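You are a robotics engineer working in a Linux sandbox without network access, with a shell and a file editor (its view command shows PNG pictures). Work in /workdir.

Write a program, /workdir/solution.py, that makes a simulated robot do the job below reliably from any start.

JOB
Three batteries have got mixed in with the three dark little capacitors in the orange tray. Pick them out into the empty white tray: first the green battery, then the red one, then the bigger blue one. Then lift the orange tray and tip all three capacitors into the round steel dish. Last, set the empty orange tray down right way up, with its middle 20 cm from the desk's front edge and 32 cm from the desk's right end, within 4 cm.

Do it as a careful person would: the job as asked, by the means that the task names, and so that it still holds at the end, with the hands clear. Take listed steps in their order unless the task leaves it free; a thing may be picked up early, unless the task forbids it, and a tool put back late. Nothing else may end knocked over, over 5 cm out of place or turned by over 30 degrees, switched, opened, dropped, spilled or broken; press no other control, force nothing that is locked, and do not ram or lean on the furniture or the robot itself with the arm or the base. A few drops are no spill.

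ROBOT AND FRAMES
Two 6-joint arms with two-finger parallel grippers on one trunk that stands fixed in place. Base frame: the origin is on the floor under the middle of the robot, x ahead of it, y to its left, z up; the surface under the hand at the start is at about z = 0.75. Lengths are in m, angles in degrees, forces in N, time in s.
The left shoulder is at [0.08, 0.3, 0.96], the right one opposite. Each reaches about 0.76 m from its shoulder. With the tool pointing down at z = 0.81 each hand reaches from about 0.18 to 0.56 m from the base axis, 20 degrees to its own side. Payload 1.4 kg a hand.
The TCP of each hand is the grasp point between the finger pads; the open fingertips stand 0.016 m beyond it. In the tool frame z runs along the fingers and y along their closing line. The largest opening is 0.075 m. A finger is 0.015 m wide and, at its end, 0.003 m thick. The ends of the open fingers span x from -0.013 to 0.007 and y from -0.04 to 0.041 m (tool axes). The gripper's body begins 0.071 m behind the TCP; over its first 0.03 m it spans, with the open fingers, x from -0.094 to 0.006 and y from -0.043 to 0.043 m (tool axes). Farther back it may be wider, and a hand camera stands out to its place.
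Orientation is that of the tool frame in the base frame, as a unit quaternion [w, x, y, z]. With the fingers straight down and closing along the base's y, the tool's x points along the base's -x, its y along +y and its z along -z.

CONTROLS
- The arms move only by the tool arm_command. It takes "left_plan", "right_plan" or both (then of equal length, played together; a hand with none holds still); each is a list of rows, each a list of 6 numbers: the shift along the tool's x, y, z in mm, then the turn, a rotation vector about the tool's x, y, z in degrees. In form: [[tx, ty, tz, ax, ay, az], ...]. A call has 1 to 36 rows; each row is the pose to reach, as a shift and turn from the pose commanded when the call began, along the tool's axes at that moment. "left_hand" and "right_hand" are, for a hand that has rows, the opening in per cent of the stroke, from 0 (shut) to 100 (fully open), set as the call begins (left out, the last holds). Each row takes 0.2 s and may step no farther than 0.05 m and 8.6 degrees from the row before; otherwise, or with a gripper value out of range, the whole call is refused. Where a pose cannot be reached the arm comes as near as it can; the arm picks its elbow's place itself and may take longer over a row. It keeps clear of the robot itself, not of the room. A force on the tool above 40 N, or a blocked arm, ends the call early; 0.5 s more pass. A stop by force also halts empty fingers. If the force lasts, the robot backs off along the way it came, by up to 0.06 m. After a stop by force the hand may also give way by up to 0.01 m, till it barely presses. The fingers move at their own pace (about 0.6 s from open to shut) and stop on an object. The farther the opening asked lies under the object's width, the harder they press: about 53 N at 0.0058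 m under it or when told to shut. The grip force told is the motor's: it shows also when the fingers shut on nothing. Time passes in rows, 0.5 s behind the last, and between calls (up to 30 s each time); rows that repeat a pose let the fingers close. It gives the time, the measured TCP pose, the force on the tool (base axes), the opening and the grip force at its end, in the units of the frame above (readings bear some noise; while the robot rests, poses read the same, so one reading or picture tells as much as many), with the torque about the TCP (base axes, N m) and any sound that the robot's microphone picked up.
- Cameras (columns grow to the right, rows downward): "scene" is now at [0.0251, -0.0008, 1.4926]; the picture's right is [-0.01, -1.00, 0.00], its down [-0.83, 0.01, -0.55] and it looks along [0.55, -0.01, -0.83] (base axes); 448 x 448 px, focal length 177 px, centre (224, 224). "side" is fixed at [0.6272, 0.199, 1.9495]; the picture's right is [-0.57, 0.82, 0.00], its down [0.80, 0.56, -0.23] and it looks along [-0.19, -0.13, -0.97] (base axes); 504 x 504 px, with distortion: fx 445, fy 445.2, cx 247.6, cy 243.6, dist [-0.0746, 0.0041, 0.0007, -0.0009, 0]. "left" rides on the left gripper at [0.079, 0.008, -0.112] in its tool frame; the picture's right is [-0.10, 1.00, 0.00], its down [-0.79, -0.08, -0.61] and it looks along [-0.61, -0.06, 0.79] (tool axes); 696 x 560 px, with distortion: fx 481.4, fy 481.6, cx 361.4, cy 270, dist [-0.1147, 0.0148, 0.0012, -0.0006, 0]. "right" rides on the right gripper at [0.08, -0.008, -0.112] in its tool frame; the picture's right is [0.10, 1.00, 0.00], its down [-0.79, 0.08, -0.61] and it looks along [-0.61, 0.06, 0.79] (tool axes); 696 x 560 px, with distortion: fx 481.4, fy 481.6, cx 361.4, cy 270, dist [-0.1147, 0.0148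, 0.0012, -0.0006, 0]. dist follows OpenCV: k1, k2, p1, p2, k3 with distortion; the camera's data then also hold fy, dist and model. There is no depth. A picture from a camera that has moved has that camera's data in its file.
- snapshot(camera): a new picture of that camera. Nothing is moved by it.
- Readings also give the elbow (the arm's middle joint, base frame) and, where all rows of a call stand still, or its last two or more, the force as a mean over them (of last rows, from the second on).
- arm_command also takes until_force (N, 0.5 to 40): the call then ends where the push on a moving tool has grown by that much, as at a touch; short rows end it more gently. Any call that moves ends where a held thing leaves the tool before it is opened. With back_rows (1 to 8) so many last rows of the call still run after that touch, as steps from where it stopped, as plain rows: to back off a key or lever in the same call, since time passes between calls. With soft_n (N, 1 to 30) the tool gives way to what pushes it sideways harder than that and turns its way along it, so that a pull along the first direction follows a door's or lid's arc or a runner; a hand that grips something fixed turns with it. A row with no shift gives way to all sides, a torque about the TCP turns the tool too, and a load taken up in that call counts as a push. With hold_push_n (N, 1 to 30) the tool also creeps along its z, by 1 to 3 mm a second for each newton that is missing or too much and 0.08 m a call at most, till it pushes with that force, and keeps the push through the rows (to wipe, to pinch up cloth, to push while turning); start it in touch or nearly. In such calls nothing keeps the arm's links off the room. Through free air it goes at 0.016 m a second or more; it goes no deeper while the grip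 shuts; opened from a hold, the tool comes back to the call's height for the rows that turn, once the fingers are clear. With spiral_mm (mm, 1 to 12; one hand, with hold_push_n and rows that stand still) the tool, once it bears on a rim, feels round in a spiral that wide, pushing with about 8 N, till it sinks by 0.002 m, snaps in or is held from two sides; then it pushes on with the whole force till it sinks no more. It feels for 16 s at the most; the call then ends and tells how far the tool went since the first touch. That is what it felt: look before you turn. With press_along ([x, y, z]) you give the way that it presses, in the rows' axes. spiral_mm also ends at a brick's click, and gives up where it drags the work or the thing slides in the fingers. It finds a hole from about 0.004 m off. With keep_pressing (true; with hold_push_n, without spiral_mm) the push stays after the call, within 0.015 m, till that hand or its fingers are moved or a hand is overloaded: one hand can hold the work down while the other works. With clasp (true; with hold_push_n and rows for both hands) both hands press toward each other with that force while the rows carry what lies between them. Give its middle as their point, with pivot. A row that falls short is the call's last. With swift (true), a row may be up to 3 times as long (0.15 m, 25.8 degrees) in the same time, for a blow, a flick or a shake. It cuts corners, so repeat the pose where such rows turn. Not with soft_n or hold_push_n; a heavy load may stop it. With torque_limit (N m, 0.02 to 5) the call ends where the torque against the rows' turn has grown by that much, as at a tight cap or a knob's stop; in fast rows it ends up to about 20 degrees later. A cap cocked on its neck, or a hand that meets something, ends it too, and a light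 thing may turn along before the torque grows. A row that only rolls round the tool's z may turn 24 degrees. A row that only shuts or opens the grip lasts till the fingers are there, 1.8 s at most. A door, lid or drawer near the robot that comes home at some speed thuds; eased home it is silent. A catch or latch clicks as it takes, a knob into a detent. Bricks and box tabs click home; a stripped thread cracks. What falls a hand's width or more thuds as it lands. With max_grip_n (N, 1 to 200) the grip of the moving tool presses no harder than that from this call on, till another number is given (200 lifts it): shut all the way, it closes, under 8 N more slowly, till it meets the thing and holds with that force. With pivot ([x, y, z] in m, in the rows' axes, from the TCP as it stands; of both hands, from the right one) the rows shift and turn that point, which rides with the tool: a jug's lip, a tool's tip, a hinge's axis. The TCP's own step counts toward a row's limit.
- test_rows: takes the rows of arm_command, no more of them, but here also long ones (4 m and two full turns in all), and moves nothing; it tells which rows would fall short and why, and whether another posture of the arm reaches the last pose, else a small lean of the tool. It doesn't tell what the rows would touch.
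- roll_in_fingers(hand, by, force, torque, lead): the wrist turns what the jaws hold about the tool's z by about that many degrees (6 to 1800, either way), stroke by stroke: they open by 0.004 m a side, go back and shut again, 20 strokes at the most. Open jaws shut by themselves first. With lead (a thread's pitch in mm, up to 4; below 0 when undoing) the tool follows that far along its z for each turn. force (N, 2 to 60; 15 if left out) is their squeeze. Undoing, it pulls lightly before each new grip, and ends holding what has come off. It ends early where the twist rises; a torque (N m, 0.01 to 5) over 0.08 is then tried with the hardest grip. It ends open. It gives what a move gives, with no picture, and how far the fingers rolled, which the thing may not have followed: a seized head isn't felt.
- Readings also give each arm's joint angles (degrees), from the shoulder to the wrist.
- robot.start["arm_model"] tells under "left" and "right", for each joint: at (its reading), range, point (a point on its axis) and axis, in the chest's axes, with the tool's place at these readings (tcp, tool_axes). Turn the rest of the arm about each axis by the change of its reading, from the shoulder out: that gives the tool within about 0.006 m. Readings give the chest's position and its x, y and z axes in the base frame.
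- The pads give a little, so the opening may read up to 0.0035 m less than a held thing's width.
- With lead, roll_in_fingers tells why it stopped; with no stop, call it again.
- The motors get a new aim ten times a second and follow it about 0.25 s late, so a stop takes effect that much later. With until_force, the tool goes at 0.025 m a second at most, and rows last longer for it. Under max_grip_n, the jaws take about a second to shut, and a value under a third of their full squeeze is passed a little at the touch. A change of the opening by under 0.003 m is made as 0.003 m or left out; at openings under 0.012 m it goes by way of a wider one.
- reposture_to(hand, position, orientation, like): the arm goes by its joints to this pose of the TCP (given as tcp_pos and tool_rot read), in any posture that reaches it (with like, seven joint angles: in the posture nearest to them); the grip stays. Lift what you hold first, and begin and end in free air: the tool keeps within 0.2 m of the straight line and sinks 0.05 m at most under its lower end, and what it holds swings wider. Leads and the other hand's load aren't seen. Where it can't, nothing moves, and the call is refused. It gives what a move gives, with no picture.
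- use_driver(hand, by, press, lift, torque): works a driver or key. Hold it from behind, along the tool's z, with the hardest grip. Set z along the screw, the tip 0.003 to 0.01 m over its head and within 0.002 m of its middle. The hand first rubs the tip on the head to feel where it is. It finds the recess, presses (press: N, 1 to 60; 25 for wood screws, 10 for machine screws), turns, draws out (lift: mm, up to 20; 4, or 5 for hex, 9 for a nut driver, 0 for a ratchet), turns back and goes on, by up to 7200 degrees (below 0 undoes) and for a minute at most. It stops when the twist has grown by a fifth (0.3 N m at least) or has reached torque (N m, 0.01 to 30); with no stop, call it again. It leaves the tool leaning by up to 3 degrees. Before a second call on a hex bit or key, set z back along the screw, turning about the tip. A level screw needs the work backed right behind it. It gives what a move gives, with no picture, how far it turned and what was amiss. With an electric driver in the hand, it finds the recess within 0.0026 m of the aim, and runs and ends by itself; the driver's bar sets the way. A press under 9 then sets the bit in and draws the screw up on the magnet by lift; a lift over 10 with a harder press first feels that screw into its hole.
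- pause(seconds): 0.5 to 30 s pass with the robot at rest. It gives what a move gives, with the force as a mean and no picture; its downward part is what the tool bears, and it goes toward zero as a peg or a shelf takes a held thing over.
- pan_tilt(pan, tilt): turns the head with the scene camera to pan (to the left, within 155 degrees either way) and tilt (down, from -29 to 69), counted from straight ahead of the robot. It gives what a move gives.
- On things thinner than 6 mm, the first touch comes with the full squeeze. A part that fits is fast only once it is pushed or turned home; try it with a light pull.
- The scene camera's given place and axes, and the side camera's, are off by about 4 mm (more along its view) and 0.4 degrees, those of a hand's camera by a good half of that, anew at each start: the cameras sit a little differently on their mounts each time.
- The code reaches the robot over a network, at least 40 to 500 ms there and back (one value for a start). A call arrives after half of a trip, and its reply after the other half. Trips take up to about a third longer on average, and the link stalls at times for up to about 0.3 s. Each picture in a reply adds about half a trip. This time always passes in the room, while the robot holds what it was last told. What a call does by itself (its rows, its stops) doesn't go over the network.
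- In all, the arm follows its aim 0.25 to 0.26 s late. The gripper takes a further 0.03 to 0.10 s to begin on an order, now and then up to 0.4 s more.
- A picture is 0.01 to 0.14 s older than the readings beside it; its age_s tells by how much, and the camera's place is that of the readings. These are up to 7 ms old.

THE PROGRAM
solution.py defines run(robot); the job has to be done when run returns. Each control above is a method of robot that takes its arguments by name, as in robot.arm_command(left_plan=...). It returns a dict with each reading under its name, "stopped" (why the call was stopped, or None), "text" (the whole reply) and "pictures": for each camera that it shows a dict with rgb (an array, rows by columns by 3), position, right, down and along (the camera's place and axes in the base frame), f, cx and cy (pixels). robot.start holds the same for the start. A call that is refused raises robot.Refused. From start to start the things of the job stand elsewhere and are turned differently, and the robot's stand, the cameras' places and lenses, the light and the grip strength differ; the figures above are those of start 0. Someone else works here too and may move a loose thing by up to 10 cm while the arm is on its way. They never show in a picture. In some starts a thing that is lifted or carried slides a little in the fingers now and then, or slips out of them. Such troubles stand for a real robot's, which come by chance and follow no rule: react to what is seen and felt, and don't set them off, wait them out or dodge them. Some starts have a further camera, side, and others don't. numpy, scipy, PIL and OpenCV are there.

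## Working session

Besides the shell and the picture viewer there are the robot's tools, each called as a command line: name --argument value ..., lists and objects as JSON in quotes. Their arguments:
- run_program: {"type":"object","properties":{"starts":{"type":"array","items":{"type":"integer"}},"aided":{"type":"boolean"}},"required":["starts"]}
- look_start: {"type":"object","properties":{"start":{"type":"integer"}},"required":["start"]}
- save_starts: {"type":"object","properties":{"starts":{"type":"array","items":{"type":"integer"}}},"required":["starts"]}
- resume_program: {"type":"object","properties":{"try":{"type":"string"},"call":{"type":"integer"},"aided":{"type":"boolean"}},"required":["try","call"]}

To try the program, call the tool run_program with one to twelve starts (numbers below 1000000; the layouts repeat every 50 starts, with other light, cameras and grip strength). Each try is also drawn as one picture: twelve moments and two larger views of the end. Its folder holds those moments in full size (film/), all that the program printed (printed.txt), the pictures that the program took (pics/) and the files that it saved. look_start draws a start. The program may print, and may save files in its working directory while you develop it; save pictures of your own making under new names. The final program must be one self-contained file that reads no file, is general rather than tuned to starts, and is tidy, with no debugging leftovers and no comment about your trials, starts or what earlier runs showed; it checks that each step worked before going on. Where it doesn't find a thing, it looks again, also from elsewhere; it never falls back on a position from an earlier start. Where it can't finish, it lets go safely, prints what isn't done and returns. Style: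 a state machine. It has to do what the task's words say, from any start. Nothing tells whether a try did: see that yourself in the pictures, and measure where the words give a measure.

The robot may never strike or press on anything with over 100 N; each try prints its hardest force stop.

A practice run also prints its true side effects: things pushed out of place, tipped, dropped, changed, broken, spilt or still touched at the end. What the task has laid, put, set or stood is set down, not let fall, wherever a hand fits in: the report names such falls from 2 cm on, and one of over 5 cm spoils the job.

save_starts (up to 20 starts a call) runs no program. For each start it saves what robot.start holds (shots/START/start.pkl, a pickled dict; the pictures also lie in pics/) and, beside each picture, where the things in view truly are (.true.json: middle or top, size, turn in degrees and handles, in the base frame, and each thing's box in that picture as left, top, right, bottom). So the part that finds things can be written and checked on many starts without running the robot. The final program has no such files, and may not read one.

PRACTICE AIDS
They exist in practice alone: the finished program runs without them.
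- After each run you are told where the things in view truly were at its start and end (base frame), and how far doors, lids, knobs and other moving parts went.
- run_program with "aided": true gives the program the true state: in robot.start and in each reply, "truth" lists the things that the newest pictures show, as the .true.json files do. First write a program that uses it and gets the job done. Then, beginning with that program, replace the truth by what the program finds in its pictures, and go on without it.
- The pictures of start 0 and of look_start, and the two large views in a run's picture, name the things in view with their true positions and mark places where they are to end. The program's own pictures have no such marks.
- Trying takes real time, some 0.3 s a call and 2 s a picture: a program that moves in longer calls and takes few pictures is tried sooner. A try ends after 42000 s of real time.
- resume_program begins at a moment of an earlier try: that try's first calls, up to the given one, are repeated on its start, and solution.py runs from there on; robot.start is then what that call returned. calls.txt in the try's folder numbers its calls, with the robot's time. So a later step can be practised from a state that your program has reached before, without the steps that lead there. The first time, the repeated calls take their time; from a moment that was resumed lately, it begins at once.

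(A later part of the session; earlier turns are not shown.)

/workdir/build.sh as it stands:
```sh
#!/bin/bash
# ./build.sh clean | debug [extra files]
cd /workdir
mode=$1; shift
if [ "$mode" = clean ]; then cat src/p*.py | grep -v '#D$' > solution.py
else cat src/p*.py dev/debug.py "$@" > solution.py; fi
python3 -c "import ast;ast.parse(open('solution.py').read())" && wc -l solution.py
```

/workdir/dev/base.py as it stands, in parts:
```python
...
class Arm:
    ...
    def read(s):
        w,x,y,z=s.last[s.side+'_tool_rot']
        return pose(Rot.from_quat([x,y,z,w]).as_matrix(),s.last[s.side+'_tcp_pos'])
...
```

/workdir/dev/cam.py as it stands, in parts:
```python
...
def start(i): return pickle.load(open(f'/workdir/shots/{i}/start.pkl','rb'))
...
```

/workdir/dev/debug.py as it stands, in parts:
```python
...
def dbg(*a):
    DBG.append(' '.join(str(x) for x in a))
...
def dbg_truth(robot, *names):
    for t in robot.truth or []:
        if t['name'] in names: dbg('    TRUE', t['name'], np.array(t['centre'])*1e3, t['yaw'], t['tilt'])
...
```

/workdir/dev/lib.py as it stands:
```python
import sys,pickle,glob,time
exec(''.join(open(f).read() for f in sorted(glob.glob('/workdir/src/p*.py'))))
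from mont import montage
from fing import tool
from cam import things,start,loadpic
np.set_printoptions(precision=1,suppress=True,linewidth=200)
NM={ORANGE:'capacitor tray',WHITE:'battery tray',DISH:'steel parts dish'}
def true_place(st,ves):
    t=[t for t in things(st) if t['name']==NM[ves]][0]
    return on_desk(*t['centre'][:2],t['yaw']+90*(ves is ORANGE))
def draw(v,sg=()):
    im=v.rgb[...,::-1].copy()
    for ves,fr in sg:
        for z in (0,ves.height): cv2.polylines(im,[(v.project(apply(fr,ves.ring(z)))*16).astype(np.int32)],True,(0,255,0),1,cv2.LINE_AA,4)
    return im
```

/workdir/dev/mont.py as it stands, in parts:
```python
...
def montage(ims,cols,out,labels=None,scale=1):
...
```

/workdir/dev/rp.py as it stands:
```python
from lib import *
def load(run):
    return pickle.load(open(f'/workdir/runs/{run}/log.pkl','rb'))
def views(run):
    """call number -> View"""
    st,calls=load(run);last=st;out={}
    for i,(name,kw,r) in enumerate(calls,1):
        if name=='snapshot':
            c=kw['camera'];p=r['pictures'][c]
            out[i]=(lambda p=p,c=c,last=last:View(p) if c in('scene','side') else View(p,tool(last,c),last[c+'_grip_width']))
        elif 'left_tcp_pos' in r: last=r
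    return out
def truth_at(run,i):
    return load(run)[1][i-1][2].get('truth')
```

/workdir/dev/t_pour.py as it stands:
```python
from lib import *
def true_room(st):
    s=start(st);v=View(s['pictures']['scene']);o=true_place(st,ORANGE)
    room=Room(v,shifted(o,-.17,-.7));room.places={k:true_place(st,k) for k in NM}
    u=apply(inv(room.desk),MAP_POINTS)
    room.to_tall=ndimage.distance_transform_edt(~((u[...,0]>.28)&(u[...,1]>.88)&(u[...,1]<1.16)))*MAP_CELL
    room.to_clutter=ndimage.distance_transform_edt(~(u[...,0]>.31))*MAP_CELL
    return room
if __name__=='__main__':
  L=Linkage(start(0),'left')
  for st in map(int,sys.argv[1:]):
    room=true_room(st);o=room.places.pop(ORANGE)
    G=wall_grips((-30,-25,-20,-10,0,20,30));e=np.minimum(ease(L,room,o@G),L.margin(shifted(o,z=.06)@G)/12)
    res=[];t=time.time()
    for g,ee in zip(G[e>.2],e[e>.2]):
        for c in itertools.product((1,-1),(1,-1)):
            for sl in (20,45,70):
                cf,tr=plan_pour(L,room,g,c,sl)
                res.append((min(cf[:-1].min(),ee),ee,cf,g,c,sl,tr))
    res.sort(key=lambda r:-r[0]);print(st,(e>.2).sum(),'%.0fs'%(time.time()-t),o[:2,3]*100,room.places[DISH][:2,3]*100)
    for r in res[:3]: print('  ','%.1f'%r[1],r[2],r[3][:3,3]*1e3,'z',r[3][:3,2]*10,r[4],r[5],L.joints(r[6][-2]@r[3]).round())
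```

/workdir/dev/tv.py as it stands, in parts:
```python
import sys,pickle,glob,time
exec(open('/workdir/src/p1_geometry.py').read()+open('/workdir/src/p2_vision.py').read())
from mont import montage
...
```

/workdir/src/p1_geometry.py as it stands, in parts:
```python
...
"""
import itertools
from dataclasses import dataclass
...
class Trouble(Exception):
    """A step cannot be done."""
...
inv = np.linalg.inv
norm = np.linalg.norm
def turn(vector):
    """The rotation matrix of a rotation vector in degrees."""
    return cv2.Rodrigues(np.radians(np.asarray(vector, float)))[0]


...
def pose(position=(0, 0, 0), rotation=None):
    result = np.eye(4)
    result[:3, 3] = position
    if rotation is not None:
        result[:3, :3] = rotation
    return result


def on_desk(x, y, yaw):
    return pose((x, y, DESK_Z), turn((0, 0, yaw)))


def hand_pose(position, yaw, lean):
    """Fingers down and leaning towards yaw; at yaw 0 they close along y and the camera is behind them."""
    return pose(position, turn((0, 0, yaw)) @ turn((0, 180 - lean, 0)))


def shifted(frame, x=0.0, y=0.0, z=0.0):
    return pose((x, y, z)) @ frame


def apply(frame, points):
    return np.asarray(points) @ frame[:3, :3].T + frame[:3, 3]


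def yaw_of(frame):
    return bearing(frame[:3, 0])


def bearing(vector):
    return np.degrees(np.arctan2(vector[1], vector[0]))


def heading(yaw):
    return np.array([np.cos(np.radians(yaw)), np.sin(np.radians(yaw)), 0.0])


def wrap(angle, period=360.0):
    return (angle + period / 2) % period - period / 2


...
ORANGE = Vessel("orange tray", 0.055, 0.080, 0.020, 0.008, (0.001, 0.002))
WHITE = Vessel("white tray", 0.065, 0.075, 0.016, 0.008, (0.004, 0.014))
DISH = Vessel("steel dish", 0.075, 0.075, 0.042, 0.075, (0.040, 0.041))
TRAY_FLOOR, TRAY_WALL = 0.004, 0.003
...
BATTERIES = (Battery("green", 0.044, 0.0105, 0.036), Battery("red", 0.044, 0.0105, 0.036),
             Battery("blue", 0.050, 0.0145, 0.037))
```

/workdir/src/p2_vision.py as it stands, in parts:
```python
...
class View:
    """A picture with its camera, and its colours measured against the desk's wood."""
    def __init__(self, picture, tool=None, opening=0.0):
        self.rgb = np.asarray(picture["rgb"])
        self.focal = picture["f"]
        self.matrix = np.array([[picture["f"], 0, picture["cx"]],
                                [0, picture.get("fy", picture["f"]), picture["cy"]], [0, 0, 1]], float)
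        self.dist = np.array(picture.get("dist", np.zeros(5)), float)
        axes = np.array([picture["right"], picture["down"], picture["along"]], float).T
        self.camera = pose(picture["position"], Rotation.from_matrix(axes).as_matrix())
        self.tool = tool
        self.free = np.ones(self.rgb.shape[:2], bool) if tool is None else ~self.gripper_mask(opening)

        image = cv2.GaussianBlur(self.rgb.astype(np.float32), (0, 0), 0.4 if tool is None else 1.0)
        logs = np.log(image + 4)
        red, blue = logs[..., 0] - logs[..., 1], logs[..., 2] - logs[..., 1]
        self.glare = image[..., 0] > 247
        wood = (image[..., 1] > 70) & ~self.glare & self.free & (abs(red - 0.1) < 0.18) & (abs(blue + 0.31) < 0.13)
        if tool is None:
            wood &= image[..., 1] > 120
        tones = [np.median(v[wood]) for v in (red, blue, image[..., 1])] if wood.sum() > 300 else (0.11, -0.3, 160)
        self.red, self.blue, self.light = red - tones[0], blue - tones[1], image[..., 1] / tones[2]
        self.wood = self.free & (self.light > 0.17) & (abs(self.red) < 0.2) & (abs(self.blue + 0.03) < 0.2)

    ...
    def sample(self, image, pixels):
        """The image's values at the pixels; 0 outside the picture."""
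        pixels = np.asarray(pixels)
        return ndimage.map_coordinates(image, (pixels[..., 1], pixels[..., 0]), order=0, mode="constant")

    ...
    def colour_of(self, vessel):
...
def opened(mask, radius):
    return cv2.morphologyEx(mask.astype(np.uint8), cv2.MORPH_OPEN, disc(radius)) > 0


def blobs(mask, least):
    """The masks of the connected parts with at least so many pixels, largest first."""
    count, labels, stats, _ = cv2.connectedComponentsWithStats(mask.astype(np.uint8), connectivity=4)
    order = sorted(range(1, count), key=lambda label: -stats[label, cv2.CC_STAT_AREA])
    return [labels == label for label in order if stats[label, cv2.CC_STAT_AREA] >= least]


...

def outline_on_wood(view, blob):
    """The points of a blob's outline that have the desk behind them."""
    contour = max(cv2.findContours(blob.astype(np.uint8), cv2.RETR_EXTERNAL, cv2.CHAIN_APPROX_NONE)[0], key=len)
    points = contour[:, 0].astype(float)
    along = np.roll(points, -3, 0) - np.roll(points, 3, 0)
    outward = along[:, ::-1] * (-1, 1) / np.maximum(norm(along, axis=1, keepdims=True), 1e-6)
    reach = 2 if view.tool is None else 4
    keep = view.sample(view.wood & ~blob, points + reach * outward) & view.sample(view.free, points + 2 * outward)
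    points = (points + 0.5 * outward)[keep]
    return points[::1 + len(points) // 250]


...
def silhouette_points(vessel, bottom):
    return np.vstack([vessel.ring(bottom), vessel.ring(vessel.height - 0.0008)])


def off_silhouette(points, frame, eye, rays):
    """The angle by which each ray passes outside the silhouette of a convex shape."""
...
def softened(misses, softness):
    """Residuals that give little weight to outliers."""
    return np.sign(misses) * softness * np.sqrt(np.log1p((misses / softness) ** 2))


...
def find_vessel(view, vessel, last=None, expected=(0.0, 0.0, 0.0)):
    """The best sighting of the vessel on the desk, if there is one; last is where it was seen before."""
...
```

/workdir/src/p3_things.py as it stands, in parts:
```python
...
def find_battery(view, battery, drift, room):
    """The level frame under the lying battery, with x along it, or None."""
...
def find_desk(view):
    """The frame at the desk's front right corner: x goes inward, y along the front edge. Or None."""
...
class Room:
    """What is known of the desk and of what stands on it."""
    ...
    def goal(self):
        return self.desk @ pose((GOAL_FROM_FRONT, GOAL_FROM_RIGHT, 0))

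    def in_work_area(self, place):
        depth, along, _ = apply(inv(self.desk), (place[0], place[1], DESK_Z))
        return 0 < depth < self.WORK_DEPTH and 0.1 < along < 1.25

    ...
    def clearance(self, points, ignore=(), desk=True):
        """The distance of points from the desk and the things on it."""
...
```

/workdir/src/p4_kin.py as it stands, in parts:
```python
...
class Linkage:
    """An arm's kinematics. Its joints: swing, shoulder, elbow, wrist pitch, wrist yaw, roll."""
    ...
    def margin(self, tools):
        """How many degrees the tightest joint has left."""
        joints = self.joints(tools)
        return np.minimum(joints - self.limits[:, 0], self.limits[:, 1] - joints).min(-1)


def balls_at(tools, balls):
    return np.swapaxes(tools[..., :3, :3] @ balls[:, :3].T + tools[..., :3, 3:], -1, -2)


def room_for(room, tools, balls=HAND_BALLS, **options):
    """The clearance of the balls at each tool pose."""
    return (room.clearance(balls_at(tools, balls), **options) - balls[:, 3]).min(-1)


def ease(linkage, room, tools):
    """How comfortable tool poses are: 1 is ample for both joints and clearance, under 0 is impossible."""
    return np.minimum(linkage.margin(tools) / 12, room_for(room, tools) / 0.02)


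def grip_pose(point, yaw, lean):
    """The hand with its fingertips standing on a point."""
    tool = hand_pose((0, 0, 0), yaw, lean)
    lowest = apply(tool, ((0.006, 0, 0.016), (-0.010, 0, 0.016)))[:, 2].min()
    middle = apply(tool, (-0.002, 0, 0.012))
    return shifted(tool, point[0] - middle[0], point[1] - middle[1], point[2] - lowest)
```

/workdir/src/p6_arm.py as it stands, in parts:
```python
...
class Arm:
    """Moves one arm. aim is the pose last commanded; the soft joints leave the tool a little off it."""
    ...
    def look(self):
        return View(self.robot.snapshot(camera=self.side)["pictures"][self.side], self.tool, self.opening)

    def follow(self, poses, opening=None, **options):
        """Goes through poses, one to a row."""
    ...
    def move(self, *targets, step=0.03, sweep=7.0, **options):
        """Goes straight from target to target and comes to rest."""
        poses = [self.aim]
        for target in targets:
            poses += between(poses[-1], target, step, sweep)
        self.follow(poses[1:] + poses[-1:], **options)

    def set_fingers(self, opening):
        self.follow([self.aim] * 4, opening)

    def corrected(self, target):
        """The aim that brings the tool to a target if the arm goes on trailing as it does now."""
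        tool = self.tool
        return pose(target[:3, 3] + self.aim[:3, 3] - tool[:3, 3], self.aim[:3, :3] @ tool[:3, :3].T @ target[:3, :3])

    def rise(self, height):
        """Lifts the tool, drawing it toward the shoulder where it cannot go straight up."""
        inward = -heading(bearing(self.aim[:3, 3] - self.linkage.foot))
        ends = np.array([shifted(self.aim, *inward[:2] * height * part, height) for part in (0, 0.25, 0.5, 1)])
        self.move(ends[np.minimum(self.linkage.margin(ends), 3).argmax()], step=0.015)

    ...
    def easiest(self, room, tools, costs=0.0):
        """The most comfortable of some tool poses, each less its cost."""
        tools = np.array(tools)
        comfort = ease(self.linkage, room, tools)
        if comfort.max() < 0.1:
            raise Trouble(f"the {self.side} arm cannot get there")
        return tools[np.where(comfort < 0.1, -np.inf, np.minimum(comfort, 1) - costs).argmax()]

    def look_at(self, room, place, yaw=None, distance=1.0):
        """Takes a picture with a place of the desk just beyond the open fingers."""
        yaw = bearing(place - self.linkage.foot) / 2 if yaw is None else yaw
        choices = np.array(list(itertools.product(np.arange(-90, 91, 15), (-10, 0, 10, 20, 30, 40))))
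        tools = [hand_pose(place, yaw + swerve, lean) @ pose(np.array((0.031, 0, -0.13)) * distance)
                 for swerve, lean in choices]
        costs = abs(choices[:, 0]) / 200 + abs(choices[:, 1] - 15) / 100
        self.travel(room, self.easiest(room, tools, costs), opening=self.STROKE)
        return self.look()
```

```bash
cd /workdir; awk '/sight steel/{exit} 1' runs/008_start6/dbg.txt | grep -v -E "small battery|aa battery|snap" | cut -c1-130 | sed -n 5,48p; cd dev; python3 - <<'E'
from rp import *
V=views('008_start0')
montage([V[i]().rgb[...,::-1] for i in (50,55,58,65,67,70)]+[cv2.resize(V[i]().rgb[120:300,120:344,::-1],(696,560)) for i in (68,71)],4,'m1.png',scale=.62)
E
```

```text
   sight white tray [554.6 311.4] yaw 42.4 s1.00 d2.2 e[-0.9 -0.  -2.5]
    TRUE battery tray [555. 314. 758.] -138.0 0
PICK green
  #6 l n8 t13.2 aim[508.6 118.5 861.6] lag[ 0.2 -0.3  5.1] [-0.5  0.  -0.1] w74.9 F[-7.4  3.7 -1.4] m43 
   sight orange tray [572.5  98.4] yaw -0.2 s0.99 d1.4 e[-1.8  1.6 -2.6]
    TRUE capacitor tray [570. 100. 760.] -90.0 0
   battery [555.  138.3 754. ] 0.14939325721255325
  #8 l n4 t15.6 aim[549.  138.3 799.1] lag[ 2.  -1.8  6.5] [-0.2 -0.1 -0.5] w30.4 F[-7.6  2.7  0.5] m37 
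   sight orange tray [572.1 100.4] yaw -0.1 s0.98 d0.7 e[-2.2  0.9 -4. ]
    TRUE capacitor tray [570. 100. 760.] -90.0 0
   battery [555.1 140.2 754. ] 0.16221711634810204
  #10 l n7 t18.7 aim[546.6 140.6 761.5] lag[ 3.7 -2.   9.8] [ 0.4 -0.7 -0.3] w30.4 F[ 0.6 -0.5  2.2] m40 
   miss [ 1.7 -0.3  4.3]
  #11 l n4 t20.5 aim[546.6 140.6 761.5] lag[ 3.8 -2.5  9.5] [ 0.1 -0.9 -0.3] w9.0 F[ 4.6 -2.4  3.1] m40 
  #12 l n5 t22.4 aim[546.6 140.6 811.5] lag[-2.9  0.3 -9. ] [ 0.5  0.7 -0.2] w9.0 F[-0.3 -0.3 -2. ] m37 
  #13 l n8 t24.8 aim[538.7 341.2 811.1] lag[-4.7 -0.2 -5.9] [0.2 1.  0.5] w9.0 F[ 2.8 -0.5 -0.6] m52 
   sight white tray [556.3 315.6] yaw 41.5 s0.94 d1.9 e[-1.9 -0.2 -2.8]
    TRUE battery tray [555. 314. 758.] -138.0 0
  #15 l n4 t27.0 aim[540.4 344.3 790.2] lag[ 0.7 -0.4  4.8] [ 0.5 -0.4  0.2] w9.0 F[ 3.6 -0.7  0.3] m53 
  #16 l n5 t28.9 aim[539.8 344.7 759.4] lag[ 0.8 -0.4 11.7] [ 0.6 -0.2  0.2] w9.0 F[-6.9 -1.5  4.4] m54 
   miss [0.2 0.  2.9]
  #17 l n4 t30.9 aim[539.8 344.7 759.4] lag[ 1.2 -1.2 12.5] [ 0.6 -0.2  0.1] w23.0 F[-0.6  1.1  0.1] m54 
  #18 l n5 t32.8 aim[539.8 344.7 809.4] lag[-2.6 -0.4 -8.9] [0.1 1.  0.2] w23.0 F[ 0.1 -0.2 -1.8] m51 
PICK red
  #19 l n9 t35.5 aim[499.8 113.9 861.6] lag[-0.6 -0.3  3.5] [-0.5 -0.5 -0.2] w74.9 F[-4.5  2.5  0.1] m45 
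   sight orange tray [571.3 107.1] yaw 178.8 s0.99 d1.3 e[-2.   1.5 -3. ]
    TRUE capacitor tray [569. 108. 760.] -91.0 0
   battery [553.8 122.1 754. ] 0.8554568990243283
  #21 l n4 t37.7 aim[547.8 122.  799.1] lag[-0.7 -0.8  4.2] [-0.4 -0.4 -0.5] w30.1 F[-10.2   3.6  -0.5] m35 
   sight orange tray [571.1 108.1] yaw 179.2 s0.93 d0.7 e[-2.   1.  -4.4]
    TRUE capacitor tray [569. 108. 760.] -91.0 0
   battery [554.1 123.2 754. ] 1.2121913263427226
  #23 l n6 t40.5 aim[548.3 122.8 763.4] lag[ 2.5 -0.7  8. ] [ 0.3 -0.9 -0.3] w30.1 F[-2.5  0.   2.9] m36 
   miss [3.2 0.1 4.8]
  #24 l n4 t42.4 aim[548.3 122.8 763.4] lag[ 2.2 -1.7  8. ] [-0.1 -0.8 -0.3] w9.0 F[-4.4  1.2  2.5] m36 
  #25 l n5 t44.2 aim[548.3 122.8 813.4] lag[-3.3  0.1 -9.7] [ 0.5  1.  -0.2] w9.0 F[-2.1  1.  -2. ] m32 
  #26 l n8 t46.6 aim[540.4 315.2 811.1] lag[-1.4 -0.4 -6.4] [0.2 1.4 0.5] w9.0 F[ 3.8 -0.3 -0.9] m52 
   sight white tray [556.2 316.2] yaw 41.3 s0.96 d2.1 e[-2.   0.  -2.3]
    TRUE battery tray [555. 315. 758.] -138.0 0
  #28 l n4 t48.9 aim[540.2 314.6 790.8] lag[ 1.9 -2.1  5.5] [ 0.4 -0.5  0. ] w9.0 F[ 4.5 -0.1  0.4] m54 
  #29 l n5 t50.7 aim[538.2 316.7 759.3] lag[ 3.3 -0.4 11.7] [ 0.3 -0.8  0.3] w9.0 F[-3.5 -0.2  4.1] m55 
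   miss [1.3 1.7 2.2]
  #30 l n4 t53.0 aim[538.2 316.7 759.3] lag[ 3.6 -1.4 12.5] [ 0.2 -0.8  0.3] w23.0 F[ 0.4 -0.6  0. ] m55 
  #31 l n5 t54.8 aim[538.2 316.7 809.3] lag[-1.6  0.7 -5.5] [0.3 0.6 0.1] w23.0 F[ 2.7  0.3 -1.6] m52 
```

View /workdir/dev/m1.png

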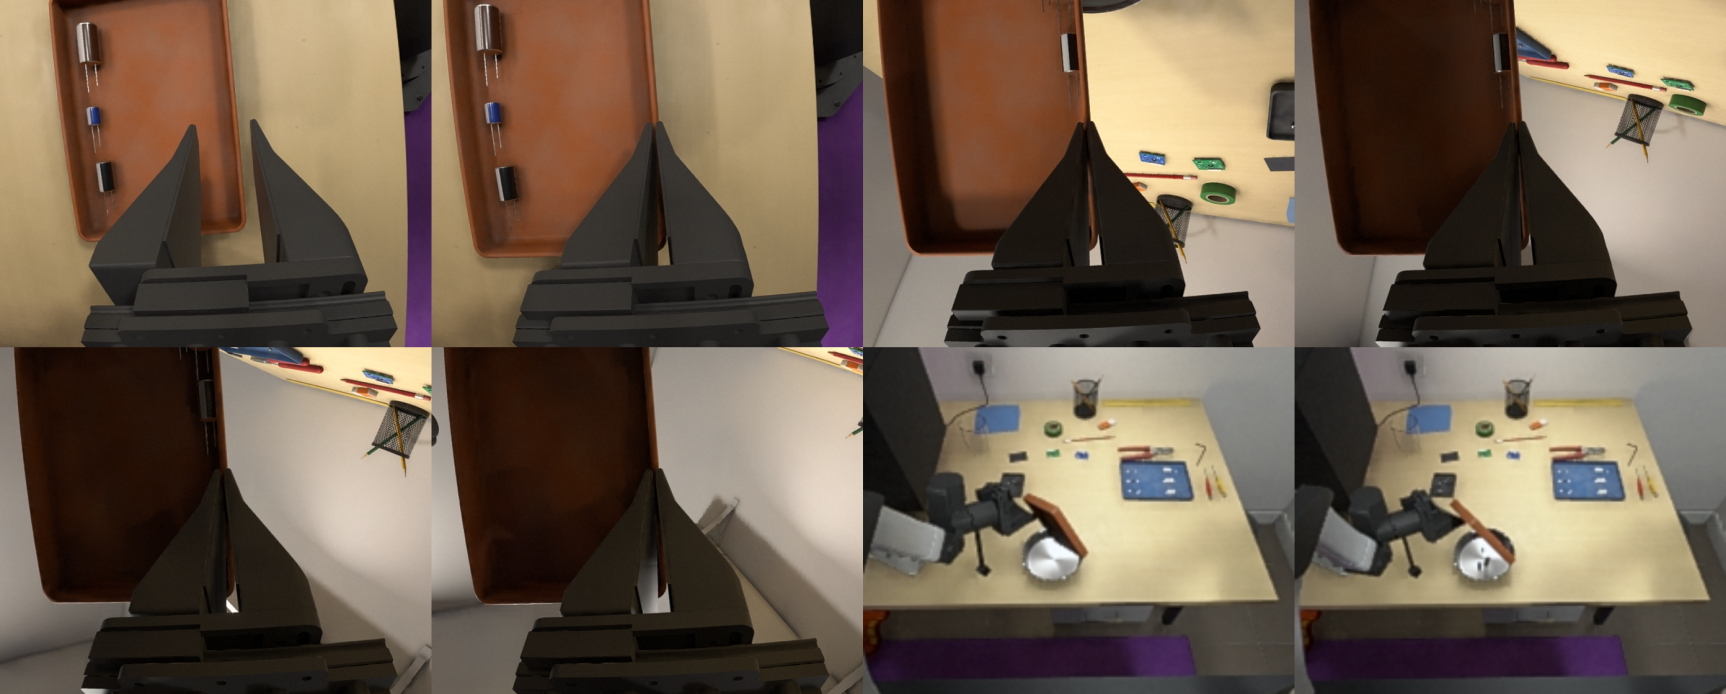

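```bash
cd /workdir; cat > src/p5_plan.py <<'E'


# ---------------------------------------------------------------- planning with the tray

TRAY_BALLS = np.array([(x, y, z, 0.0) for z in (0, ORANGE.height)
                       for x in np.linspace(-1, 1, 5) * ORANGE.half_x for y in np.linspace(-1, 1, 7) * ORANGE.half_y
                       if abs(x) == ORANGE.half_x or abs(y) == ORANGE.half_y])
POUR_ANGLES = np.array((80, 90, 100, 108, 115, 120, 125))
SURE_ANGLES = 5  # so many of them have to be reached
POUR_YAWS = np.arange(0, 360, 7.5)


def wall_grips(leans, offsets):
    """Poses in the tray's frame in which the fingers pinch one of its walls, clear of the corners."""
    grips = []
    for lean, offset, yaw, side in itertools.product(leans, offsets, (0, 90, 180, 270), (1, -1)):
        along, across = (ORANGE.half_x, ORANGE.half_y)[::1 if yaw % 180 == 0 else -1]
        if offset + 0.018 + 0.016 * np.tan(np.radians(32 - lean)) < along and -offset + 0.028 < along:
            point = heading(yaw) * offset + heading(yaw + 90) * side * (across - TRAY_WALL / 2)
            grips.append(grip_pose((*point[:2], TRAY_FLOOR), yaw, lean))
    return np.array(grips)


POUR_GRIPS = wall_grips((-30, -20, 40), (0.015, 0.0, -0.025))
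CARRY_GRIPS = wall_grips((20, 35, 0, -20), (0.0, -0.025, 0.025))


def tray_load(hold):
    """Balls in the tool frame that cover the held tray."""
    return np.c_[apply(inv(hold), TRAY_BALLS[:, :3]), TRAY_BALLS[:, 3]]


def ease_to_take(linkage, room, tools):
    """How comfortable it is to be at tool poses and to go straight up from them."""
    return np.minimum(ease(linkage, room, tools), linkage.margin(shifted(tools, z=0.05)) / 12)


def tipped_trays(dish, corner, slant):
    """Tray poses by angle and yaw that pour over a corner, slant degrees away from over the short wall."""
    lip = np.array((corner[0] * (ORANGE.half_x - 0.005), corner[1] * (ORANGE.half_y - 0.005), ORANGE.height))
    way = np.array((corner[0] * np.sin(np.radians(slant)), corner[1] * np.cos(np.radians(slant)), 0))
    upright = turn((0, 0, -bearing(way)))
    aside = np.clip((upright @ lip)[1], -0.015, 0.015)
    trays = []
    for angle in POUR_ANGLES:
        rotation = turn((0, angle, 0)) @ upright
        place = (-0.012, aside, DISH.height + np.interp(angle, (80, 100), (0.02, 0.006)))
        trays.append(pose(place - rotation @ lip, rotation))
    return np.array([on_desk(*dish[:2], yaw) for yaw in POUR_YAWS])[None] @ np.array(trays)[:, None]


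def easiest_tipping(linkage, room, hold, trays):
    """The easiest way through the tipped trays: the comfort and the tray's pose at each angle."""
    tools = trays @ hold
    comfort = np.minimum(ease(linkage, room, tools), room_for(room, trays, TRAY_BALLS, ignore=(DISH,)) / 0.015)
    cost = np.exp(-3 * np.clip(comfort, -3, 1.5))
    cost[SURE_ANGLES:] = np.minimum(cost[SURE_ANGLES:], 0.8) / 4
    joints = linkage.joints(tools)
    swerve = abs(wrap(POUR_YAWS[:, None] - POUR_YAWS))
    total, steps = cost[0], []
    for row in range(1, len(cost)):
        travel = abs(joints[row][:, None] - joints[row - 1][None]).max(-1)
        options = total + (travel / 50) ** 4 + swerve * 0.003 + 1e6 * (swerve > 16)
        steps.append(options.argmin(1))
        total = options.min(1) + cost[row]
    columns = [total.argmin()]
    for step in reversed(steps):
        columns.insert(0, step[columns[0]])
    rows = np.arange(len(cost))
    return comfort[rows, columns], trays[rows, columns]


def plan_pour(linkage, room, hold):
    """How well the tray can be tipped into the dish when held so, and the tool's poses for it."""
    best = (-1.0, [])
    corners = sorted(itertools.product((1, -1), (1, -1)), key=lambda corner: -corner[0] * hold[0, 3])
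    for slant, corner in itertools.product((20, 70), corners):
        trays = tipped_trays(room.places[DISH][:2, 3], corner, slant)
        if linkage.margin(trays[:SURE_ANGLES] @ hold).max(1).min() < 2:
            continue
        comfort, trays = easiest_tipping(linkage, room, hold, trays)
        reached = np.cumprod(comfort > 0.15).sum()
        worth = min(comfort[:SURE_ANGLES].min(), 0.8) + 0.1 * max(reached - SURE_ANGLES, 0) - slant / 200
        if worth > best[0] + 0.05 and reached >= SURE_ANGLES:
            best = (worth, list(trays[:reached] @ hold))
    return best


def spot_comfort(room, spots):
    """How well the tray can stand at level poses."""
    rims = balls_at(spots, TRAY_BALLS[:len(TRAY_BALLS) // 2])
    from_edge = apply(inv(room.desk), rims)[..., 0].min(-1)
    return np.minimum(room.clearance(rims, desk=False).min(-1), from_edge) / 0.02


def plan_put_away(linkage, room, hold):
    """How well the tray, held so, can be put at its goal, and its pose there."""
    nudges = [(0, 0)] + [heading(yaw)[:2] * reach for reach in (0.008, 0.015) for yaw in range(0, 360, 45)]
    choices = np.array([(*nudge, yaw) for nudge in nudges for yaw in range(0, 360, 15)])
    spots = np.array([room.goal @ pose((x, y, 0), turn((0, 0, yaw))) for x, y, yaw in choices])
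    comfort = np.minimum(ease_to_take(linkage, room, spots @ hold), spot_comfort(room, spots))
    worth = np.minimum(comfort, 1) - norm(choices[:, :2], axis=1) * 20 - abs(wrap(choices[:, 2], 180)) / 300
    worth[comfort < 0.2] = -1
    return worth.max(), spots[worth.argmax()]


def free_spots(linkage, room, hold):
    """Level poses at which the tray, held so, can be set down, and the comfort of each."""
    spots = np.array([room.desk @ pose((depth, along, 0)) for depth in np.arange(0.07, 0.27, 0.02)
                      for along in np.arange(0.2, 1.0, 0.02)])
    spots = spots[room.clearance(spots[:, :3, 3], desk=False) > ORANGE.half_x + 0.01]
    spots = (spots[:, None] @ np.array([pose(rotation=turn((0, 0, yaw))) for yaw in range(0, 360, 15)])).reshape(-1, 4, 4)
    spots = spots[linkage.margin(spots @ hold) > 3]
    comfort = np.minimum(ease_to_take(linkage, room, spots @ hold), spot_comfort(room, spots))
    return spots[comfort > 0.2], comfort[comfort > 0.2]


def plan_hand_over(giver, taker, room, hold):
    """Where one arm can set the tray down so that the other can take it to the goal."""
    spots, comfort = free_spots(giver, room, hold)
    if not len(spots):
        raise Trouble("there is no room to set the tray down")
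    onward = np.full(len(spots), -1.0)
    for grip in CARRY_GRIPS:
        tools = spots @ grip
        near = taker.margin(tools) > 3
        if near.any():
            worth = np.minimum(ease_to_take(taker, room, tools[near]), plan_put_away(taker, room, grip)[0] + 0.3)
            onward[near] = np.maximum(onward[near], worth)
    worth = np.minimum(np.minimum(comfort, onward), 1.2) + 0.05 * np.minimum(comfort, 2)
    return worth.max(), spots[(worth - 0.2 * norm(spots[:, :2, 3] - room.goal[:2, 3], axis=1)).argmax()]
E
cd dev; cat > t_plan.py <<'E'
from t_pour import *
L=Linkage(start(0),'left');R=Linkage(start(0),'right')
print(len(POUR_GRIPS),len(CARRY_GRIPS))
for st in map(int,sys.argv[1:]):
    room=true_room(st);o=room.places.pop(ORANGE);t=time.time()
    e=ease_to_take(L,room,o@POUR_GRIPS);res=[]
    for k in np.flatnonzero(e>.2):
        w,tools=plan_pour(L,room,POUR_GRIPS[k]);res.append((min(w,e[k]),k,len(tools)))
    res.sort(key=lambda r:(-round(r[0],2),r[1]));g=POUR_GRIPS[res[0][1]];t1=time.time()
    w,spot=plan_put_away(L,room,g);w2,sp=plan_hand_over(L,R,room,g)
    print(st,'%.2f k%d n%d'%res[0],g[:2,3]*1e3,'direct %.2f'%w,'over %.2f'%w2,(sp[:2,3]-room.goal[:2,3])*100,'%.0f'%yaw_of(sp),'t %.1f %.1f'%(t1-t,time.time()-t1))
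E
(python3 t_plan.py $(seq 0 24) > a.txt & python3 t_plan.py $(seq 25 49) > b.txt; wait); cat a.txt b.txt
```

```text
68 92
0 0.80 k0 n6 [-53.5  19.3] direct -1.00 over 1.27 [-11.  40.] 0 t 0.7 0.3
1 0.80 k0 n6 [-53.5  19.3] direct -1.00 over 1.30 [-1. 36.] -15 t 1.0 1.8
2 0.90 k0 n7 [-53.5  19.3] direct -1.00 over 1.30 [-9. 40.] 0 t 0.6 0.6
3 0.90 k0 n7 [-53.5  19.3] direct -1.00 over 1.29 [-3. 36.] 0 t 0.6 0.8
4 0.90 k0 n7 [-53.5  19.3] direct -1.00 over 1.30 [-1. 36.] -15 t 0.9 1.7
5 0.90 k0 n7 [-53.5  19.3] direct -1.00 over 1.29 [-5. 38.] -15 t 0.7 1.3
6 0.65 k0 n7 [-53.5  19.3] direct -1.00 over 1.29 [-9. 32.] -15 t 0.6 1.8
7 0.90 k58 n7 [53.5  9.2] direct 0.75 over 1.30 [-1. -0.] 75 t 0.9 2.3
8 0.80 k0 n6 [-53.5  19.3] direct -1.00 over 1.29 [-11.  38.] 0 t 0.6 0.2
9 0.90 k0 n7 [-53.5  19.3] direct -1.00 over 1.30 [-9. 38.] 0 t 1.0 1.8
10 0.90 k51 n7 [-53.5  -5.8] direct -1.00 over 1.29 [-7. 36.] 75 t 0.8 1.9
11 0.87 k67 n7 [-53.5  34.2] direct -1.00 over 1.30 [-5. 36.] 75 t 0.7 1.7
12 0.90 k67 n7 [-53.5  34.2] direct 0.69 over 1.30 [-5. -0.] 60 t 0.9 2.0
13 0.90 k0 n7 [-53.5  19.3] direct -1.00 over 1.29 [-11.  38.] 0 t 1.0 1.3
14 0.80 k0 n6 [-53.5  19.3] direct -1.00 over 1.30 [-1. 36.] -15 t 0.8 1.0
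15 0.90 k59 n7 [-53.5   9.2] direct -1.00 over 1.30 [-11.  -0.] 0 t 0.9 2.0
16 0.90 k58 n7 [53.5  9.2] direct -1.00 over 1.30 [-9.  4.] 90 t 0.6 1.7
17 0.87 k51 n7 [-53.5  -5.8] direct -1.00 over 1.29 [-9. -0.] 15 t 0.8 2.2
18 0.90 k0 n7 [-53.5  19.3] direct -1.00 over 1.30 [-9. 40.] 0 t 0.6 0.7
19 0.80 k0 n6 [-53.5  19.3] direct -1.00 over 1.27 [-1. 34.] -15 t 1.0 0.8
20 0.90 k0 n7 [-53.5  19.3] direct -1.00 over 1.28 [-11.  40.] 0 t 0.8 1.6
21 0.90 k0 n7 [-53.5  19.3] direct -1.00 over 1.29 [-11.  38.] 0 t 0.7 0.4
22 0.90 k50 n7 [53.5 -5.8] direct -1.00 over 1.29 [-7.  2.] 90 t 0.8 1.8
23 0.90 k0 n7 [-53.5  19.3] direct -1.00 over 1.28 [-11.  38.] 0 t 0.6 0.2
24 0.80 k0 n6 [-53.5  19.3] direct -1.00 over 1.27 [-1. 36.] 0 t 0.8 0.9
68 92
25 0.90 k0 n7 [-53.5  19.3] direct -1.00 over 1.30 [-5. 38.] 0 t 1.1 1.4
26 0.90 k14 n7 [-53.5 -20.7] direct -1.00 over 1.29 [-3. 36.] -15 t 0.9 1.1
27 0.88 k66 n7 [53.5 34.2] direct 0.45 over 1.30 [-7.  2.] 90 t 0.7 1.8
28 0.87 k66 n7 [53.5 34.2] direct 0.59 over 1.30 [-7. -0.] 90 t 0.7 1.7
29 0.90 k0 n7 [-53.5  19.3] direct -1.00 over 1.30 [-3. 40.] 0 t 1.1 1.7
30 0.90 k0 n7 [-53.5  19.3] direct -1.00 over 1.29 [-11.  40.] 0 t 0.9 1.4
31 0.90 k0 n7 [-53.5  19.3] direct -1.00 over 1.29 [-1. 36.] -15 t 0.8 1.7
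32 0.90 k0 n7 [-53.5  19.3] direct -1.00 over 1.30 [-9. 40.] 0 t 1.1 1.5
33 0.80 k0 n6 [-53.5  19.3] direct -1.00 over 1.27 [-11.  38.] 0 t 0.8 0.7
34 0.90 k0 n7 [-53.5  19.3] direct -1.00 over 1.30 [-1. 38.] -15 t 1.1 1.7
35 0.90 k0 n7 [-53.5  19.3] direct -1.00 over 1.29 [-9. 40.] 0 t 0.7 1.2
36 0.90 k0 n7 [-53.5  19.3] direct -1.00 over 1.28 [-11.  40.] 0 t 0.9 1.6
37 0.90 k0 n7 [-53.5  19.3] direct -1.00 over 1.30 [-7. 40.] 0 t 1.0 1.4
38 0.90 k51 n7 [-53.5  -5.8] direct -1.00 over 1.28 [-11.  38.] 0 t 0.5 1.5
39 0.90 k0 n7 [-53.5  19.3] direct -1.00 over 1.29 [-11.  38.] 0 t 0.6 0.7
40 0.90 k0 n7 [-53.5  19.3] direct -1.00 over 1.27 [-11.  38.] 0 t 0.6 0.2
41 0.90 k66 n7 [53.5 34.2] direct 0.75 over 1.30 [-7. -0.] 90 t 0.8 2.0
42 0.90 k0 n7 [-53.5  19.3] direct -1.00 over 1.26 [-1. 36.] 0 t 0.8 0.7
43 0.90 k6 n7 [-53.5   4.3] direct -1.00 over 1.29 [-11.  38.] 0 t 0.9 1.5
44 0.90 k0 n7 [-53.5  19.3] direct -1.00 over 1.27 [-11.  38.] 0 t 1.1 1.3
45 0.90 k0 n7 [-53.5  19.3] direct -1.00 over 1.22 [ 1. 36.] 0 t 1.0 1.4
46 0.90 k59 n7 [-53.5   9.2] direct -1.00 over 1.30 [ 3. 10.] 0 t 0.8 2.1
47 0.90 k0 n7 [-53.5  19.3] direct -1.00 over 1.30 [-5. 38.] 0 t 0.6 1.1
48 0.80 k0 n6 [-53.5  19.3] direct -1.00 over 1.28 [-11.  40.] 0 t 0.8 1.9
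49 0.90 k59 n7 [-53.5   9.2] direct -1.00 over 1.29 [ 3. 14.] 0 t 0.7 1.7
```

```bash
cd /workdir; python3 - <<'E'
p='/workdir/src/p2_vision.py';s=open(p).read()
s=s.replace('''def outline_on_wood(view, blob):
    """The points of a blob's outline that have the desk behind them."""''','''def outline_of(view, blob, background):
    """The points of a blob's outline that have the background behind them."""''')
s=s.replace("view.sample(view.wood & ~blob, points","view.sample(background & ~blob, points").replace("outline_on_wood(view, blob)","outline_of(view, blob, view.wood)")
s=s.replace('''        self.dist = np.array(picture.get("dist", np.zeros(5)), float)
''','''        self.dist = np.array(picture.get("dist", np.zeros(5)), float)
''')
s+='''

def find_held_tray(view, hold):
    """The tool's pose in the frame of the orange tray that it pinches, or None; hold is what it was before."""
    masks = blobs(opened(view.colour_of(ORANGE), 1), 15000)
    outline = outline_of(view, masks[0], view.free) if masks else []
    if len(outline) < 25:
        return None
    to_tool = inv(view.tool)
    rays, eye = view.rays(outline) @ to_tool[:3, :3].T, apply(to_tool, view.camera[:3, 3])
    points = silhouette_points(ORANGE, ORANGE.fading[0])
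    spread = np.array((0.01, 0.003, 0.006, 2.0, 12.0, 2.0))  # it can slide and turn between the pads

    def tray(values):
        return pose(values[:3] * spread[:3], turn(values[3:] * spread[3:])) @ inv(hold)

    def misses(values):
        frame = tray(values)
        return off_silhouette(points, frame, eye, rays) * view.focal / 1.5

    values = np.zeros(6)
    for softness in (30.0, 6.0, 1.0):
        values = least_squares(lambda trial: np.r_[0.4 * softened(misses(trial), softness), trial], values,
                               method="lm", max_nfev=200, diff_step=1e-4).x
    dbg("   held", (abs(misses(values)) < 3).mean().round(2), values[:3] * spread[:3] * 1e3, values[3:] * spread[3:])  #D
    return inv(tray(values)) if (abs(misses(values)) < 3).mean() > 0.55 else None
'''
open(p,'w').write(s)

p='/workdir/src/p6_arm.py';s=open(p).read()
s=s.replace('''    def rise(self, height):''','''    def touch_down(self, target, **options):
        """Comes straight down on a level pose, bears on it lightly and eases off. Tells how far above it is."""
        target = self.drift @ target
        self.move(shifted(target, z=self.aim[2, 3] - target[2, 3] - 0.006), shifted(target, z=0.009), step=0.008,
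                  **options)
        self.move(shifted(self.corrected(target), z=-0.006), step=0.006)
        self.follow([shifted(self.aim, z=self.tool[2, 3] - self.aim[2, 3] + 0.002)] * 2)
        dbg("   miss", (self.tool - target)[:3, 3] * 1e3)  #D
        return self.tool[2, 3] - target[2, 3]

    def rise(self, height):''')
s=s.replace('''    def look_at(self, room, place, yaw=None, distance=1.0):''','''    def look_at(self, room, place, yaw=None, lean=15, distance=1.0):''')
s=s.replace('''(-10, 0, 10, 20, 30, 40))))
        tools = [hand_pose(place, yaw + swerve, lean) @ pose(np.array((0.031, 0, -0.13)) * distance)
                 for swerve, lean in choices]
        costs = abs(choices[:, 0]) / 200 + abs(choices[:, 1] - 15) / 100''','''range(-30, 41, 10))))
        tools = [hand_pose(place, yaw + swerve, slope) @ pose(np.array((0.031, 0, -0.13)) * distance)
                 for swerve, slope in choices]
        costs = abs(choices[:, 0]) / 300 + abs(choices[:, 1] - lean) / 60''')
open(p,'w').write(s)
E
cat > src/p7_job.py <<'E'


# ---------------------------------------------------------------- the job

class Job:
    """The state machine. Each state does one step, checks it and returns the next state."""

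    def __init__(self, robot):
        self.robot = robot
        self.left, self.right = Arm(robot, "left"), Arm(robot, "right")
        self.arm = self.left
        self.room = None
        self.sorted = {}
        self.battery = None
        self.hold = None
        self.poured = False

    def head_view(self):
        return View(self.robot.snapshot(camera="scene")["pictures"]["scene"])

    def use(self, arm):
        if arm is not self.arm:
            self.arm.travel(self.room, self.arm.rest, step=0.04)
        self.arm = arm

    def sight(self, view, vessel):
        arm = self.arm
        sighting = find_vessel(view, vessel, self.room.places[vessel], arm.errors)
        dbg("   sight", vessel.name, sighting and f"{sighting.level[:2,3]*1e3} yaw {yaw_of(sighting.level):.1f} s{sighting.score:.2f} d{sighting.doubt*1e3:.1f} e{sighting.errors*(1,1,1e3)}"); dbg_truth(self.robot, {ORANGE:'capacitor tray',WHITE:'battery tray',DISH:'steel parts dish'}[vessel])  #D
        if sighting is None:
            return None
        half_turn = abs(wrap(yaw_of(sighting.level) - yaw_of(self.room.places[vessel]))) > 90
        self.room.places[vessel] = sighting.level @ pose(rotation=turn((0, 0, 180 * half_turn)))
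        if sighting.doubt > 0.005:
            return None
        if sighting.score > 0.85:
            arm.errors = sighting.errors
        return sighting

    def inspect(self, vessel, **options):
        for _ in range(3):
            view = self.arm.look_at(self.room, self.room.places[vessel][:3, 3], **options)
            sighting = self.sight(view, vessel)
            if sighting:
                return view, sighting
        raise Trouble(f"the {vessel.name} is not found")

    def survey(self):
        for arm in (self.left, self.right):
            arm.move(arm.rest)
        view = self.head_view()
        self.room = Room(view, find_desk(view))
        dbg("room", self.room.goal[:2, 3] * 1e3, {v.name: p[:2, 3] * 1e3 for v, p in self.room.places.items()})  #D
        self.inspect(WHITE)
        return self.pick_battery

    def battery_grip(self, frame):
        choices = np.array(list(itertools.product((0, 180), (15, 20, 25, 30, 35, 40))))
        tools = [frame @ grip_pose((0, 0, 0), yaw, lean) for yaw, lean in choices]
        return self.arm.easiest(self.room, tools, abs(choices[:, 1] - 22) / 60)

    def pick_battery(self):
        arm, room = self.arm, self.room
        self.battery = battery = next(each for each in BATTERIES if each not in self.sorted)
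        dbg("PICK", battery.name)  #D
        view, sighting = self.inspect(ORANGE)
        frame = find_battery(view, battery, sighting.drift, room)
        for _ in range(3):
            if frame is None:
                raise Trouble(f"the {battery.name} battery is not found")
            dbg("   battery", frame[:3, 3] * 1e3, yaw_of(frame))  #D
            hover = shifted(self.battery_grip(frame), z=0.028)
            arm.travel(room, hover, opening=battery.diameter + 0.02)
            view = arm.look()
            self.sight(view, ORANGE)
            before, frame = frame, find_battery(view, battery, arm.drift, room)
            if frame is not None and norm(frame[:3, 3] - before[:3, 3]) < 0.012:
                break
        dbg("   battery", frame[:3, 3] * 1e3, yaw_of(frame)); dbg_truth(self.robot, 'small battery', 'aa battery')  #D
        grip = self.battery_grip(frame)
        self.hold = inv(frame) @ grip
        arm.touch_down(grip)
        arm.set_fingers(0)
        if abs(arm.opening - battery.diameter) > 0.004:
            raise Trouble("missed")
        arm.rise(0.048)
        return self.place_battery

    def slot(self):
        tray = self.room.places[WHITE]
        yaw = yaw_of(self.arm.aim @ inv(self.hold))
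        tools, costs = [], []
        offset = (0.03, 0.0, -0.03)[BATTERIES.index(self.battery)]
        for swerve, ahead in itertools.product((-30, -15, 0, 15, 30), (-0.02, -0.01, 0)):
            frame = pose(tray[:3, 3] + (ahead, offset, TRAY_FLOOR), turn((0, 0, yaw + swerve)))
            tools.append(frame @ self.hold)
            costs.append(abs(swerve) / 50 + abs(ahead + 0.01) * 10)
        return self.arm.easiest(self.room, tools, np.array(costs))

    def place_battery(self):
        arm, room = self.arm, self.room
        for _ in range(3):
            before = room.places[WHITE]
            arm.travel(room, shifted(self.slot(), z=0.04))
            self.sight(arm.look(), WHITE)
            if norm((room.places[WHITE] - before)[:2, 3]) < 0.012:
                break
        arm.touch_down(self.slot())
        arm.set_fingers(self.battery.diameter + 0.012)
        arm.rise(0.045)
        self.sorted[self.battery] = None
        return self.pick_battery if len(self.sorted) < 3 else self.check_batteries

    def check_batteries(self):
        view, sighting = self.inspect(WHITE)
        for battery in BATTERIES:
            frame = find_battery(view, battery, sighting.drift, self.room)
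            dbg("   check", battery.name, frame is not None and (frame[:3, 3] * 1e3, round(yaw_of(frame))))  #D
        return self.take_tray

    def best_grip(self, arm, grips, worth_of):
        """The worth and the pose of the first good grip on the tray, or else of the best."""
        room, best = self.room.without(ORANGE), (-1.0, None)
        for grip, comfort in zip(grips, ease_to_take(arm.linkage, room, self.room.places[ORANGE] @ grips)):
            if comfort > max(best[0], 0.15):
                worth = min(comfort, worth_of(arm.linkage, room, grip)[0])
                best = max(best, (worth, grip), key=lambda entry: entry[0])
                if worth > 0.6:
                    break
        return best

    def take_tray(self):
        room = self.room
        dbg("TAKE TRAY")  #D
        grips, plan = (CARRY_GRIPS, plan_put_away) if self.poured else (POUR_GRIPS, plan_pour)
        self.use(self.right if self.poured else self.left)
        arm = self.arm
        self.inspect(DISH)
        self.inspect(ORANGE)
        for _ in range(3):
            worth, grip = self.best_grip(arm, grips, plan)
            dbg("   grip", worth, grip[:3, 3] * 1e3, grip[:3, 2] * 10)  #D
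            before = room.places[ORANGE]
            arm.travel(room, shifted(before @ grip, z=0.035), opening=0.026)
            if self.sight(arm.look(), ORANGE) and norm((room.places[ORANGE] - before)[:2, 3]) < 0.012:
                break
        arm.touch_down(room.places[ORANGE] @ grip)
        arm.set_fingers(0)
        del room.places[ORANGE]
        arm.rise(0.05)
        self.hold = find_held_tray(arm.look(), grip)
        dbg_truth(self.robot, 'capacitor tray')  #D
        return self.set_tray_down if self.poured else self.pour

    def pour(self):
        arm, room = self.arm, self.room
        dbg("POUR")  #D
        self.head_view()  #D
        worth, tools = plan_pour(arm.linkage, room, self.hold)
        dbg("   pour", worth, len(tools))  #D
        level = arm.aim
        arm.travel(room, tools[0], tray_load(self.hold), step=0.015, sweep=4)
        self.head_view(); dbg_truth(self.robot, 'capacitor tray', 'capacitor')  #D
        find_held_tray(arm.look(), self.hold)  #D
        for tool in tools[1:]:  #D
            arm.move(tool, sweep=2)  #D
            arm.look(); dbg_truth(self.robot, 'capacitor tray', 'capacitor')  #D
        arm.move(*tools[::-1])
        self.poured = True
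        return self.set_tray_down

    def set_tray_down(self):
        arm, room = self.arm, self.room
        dbg("SET DOWN")  #D
        worth, spot = plan_put_away(arm.linkage, room, self.hold)
        if worth < 0:
            other = self.right if arm is self.left else self.left
            worth, spot = plan_hand_over(arm.linkage, other.linkage, room, self.hold)
        dbg("   spot", worth, spot[:2, 3] * 1e3, yaw_of(spot))  #D
        arm.travel(room, shifted(spot @ self.hold, z=0.035), tray_load(self.hold), step=0.02, sweep=6)
        self.hold = find_held_tray(arm.look(), self.hold)
        arm.touch_down(spot @ self.hold)
        arm.set_fingers(0.02)
        arm.rise(0.05)
        room.places[ORANGE] = spot
        return self.check_tray

    def check_tray(self):
        arm, room = self.arm, self.room
        dbg("CHECK TRAY")  #D
        yaw = bearing(arm.aim[:3, 1]) - 90
        self.inspect(ORANGE, yaw=yaw, lean=-20)
        if arm is self.left:  #D
            self.inspect(DISH, yaw=yaw - 20, lean=-20)  #D
            dbg_truth(self.robot, 'capacitor')  #D
        if norm((room.places[ORANGE] - room.goal)[:2, 3]) > 0.03:
            return self.take_tray
        return self.finish

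    def finish(self):
        self.arm.travel(self.room, self.arm.rest, step=0.04)
        view = self.head_view()
        room = Room(view, find_desk(view))
        print("off goal", (room.places[ORANGE] - room.goal)[:2, 3] * 1e3)


def run(robot):
    job = Job(robot)
    state = job.survey
    while state:
        try:
            state = state()
        except Trouble as trouble:
            print("Not done:", trouble)
            job.arm.look(); job.head_view()
            return
E
python3 - <<'E'
p='/workdir/src/p3_things.py';s=open(p).read()
s=s.replace('''    def in_work_area(''','''    def without(self, vessel):
        room = copy.copy(self)
        room.places = {other: frame for other, frame in self.places.items() if other is not vessel}
        return room

    def in_work_area(''')
open(p,'w').write(s)
p='/workdir/src/p1_geometry.py';s=open(p).read()
s=s.replace("import itertools","import copy\nimport itertools");open(p,'w').write(s)
E
./build.sh debug; cd dev; python3 - <<'E'
from rp import *
import builtins
builtins.dbg=print
V=views('008_start0');g=grip_pose((-0.0535, 0.02, TRAY_FLOOR + 0.002), 90, -30)
for i in (53,55,58,63,65,70): find_held_tray(V[i](),g)
for e in ((.01,0,0,0,15,0),(0,0,-.005,0,-20,0)): find_held_tray(V[55](),g@pose(e[:3],turn(e[3:])))
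E
python3 t_scene.py 2>&1 | head -12
```

```text
1115 solution.py
   held 0.79 [ 1.2 -0.1  4.7] [-0.6 -0.9  0.5]
   held 1.0 [-0.1  0.   6.3] [-0.8 -0.8 -0.2]
   held 0.6 [ 4.9 -0.  11.1] [-0.8 -0.4  0.1]
   held 0.85 [ 0.7 -0.5  7.5] [-1.6 -0.3 -0.3]
   held 0.47 [ 4.5  0.  10. ] [-1.5 -0.3 -0.2]
   held 1.0 [ 0.3 -0.5  7.9] [-0.7 -0.3 -0.2]
   held 1.0 [9.5 0.  6.7] [-0.7 14.3 -0.1]
   held 1.0 [-0.7  0.1  1.9] [ -0.4 -20.7   0.2]
0 no desk
13 no desk
21 no desk
22 no desk
27 white tray [-130.3  264.8]
33 no desk
38 no desk
40 no desk
46 white tray [-153.2  190.6]
46 missing steel dish
49 no desk
50 no desk
```

```bash
cd /workdir; python3 - <<'E'
p='/workdir/src/p2_vision.py';s=open(p).read()
s=s.replace('''    points = (points + 0.5 * outward)[keep]
''','''    hull = cv2.convexHull(contour)
    keep &= np.array([cv2.pointPolygonTest(hull, tuple(point), True) < 6 for point in points])
    points = (points + 0.5 * outward)[keep]
''')
s=s.replace('"""The points of a blob\'s outline that have the background behind them."""','"""The points of a convex thing\'s outline that have the background behind them."""')
open(p,'w').write(s)
E
./build.sh debug
```

```text
1117 solution.py
```

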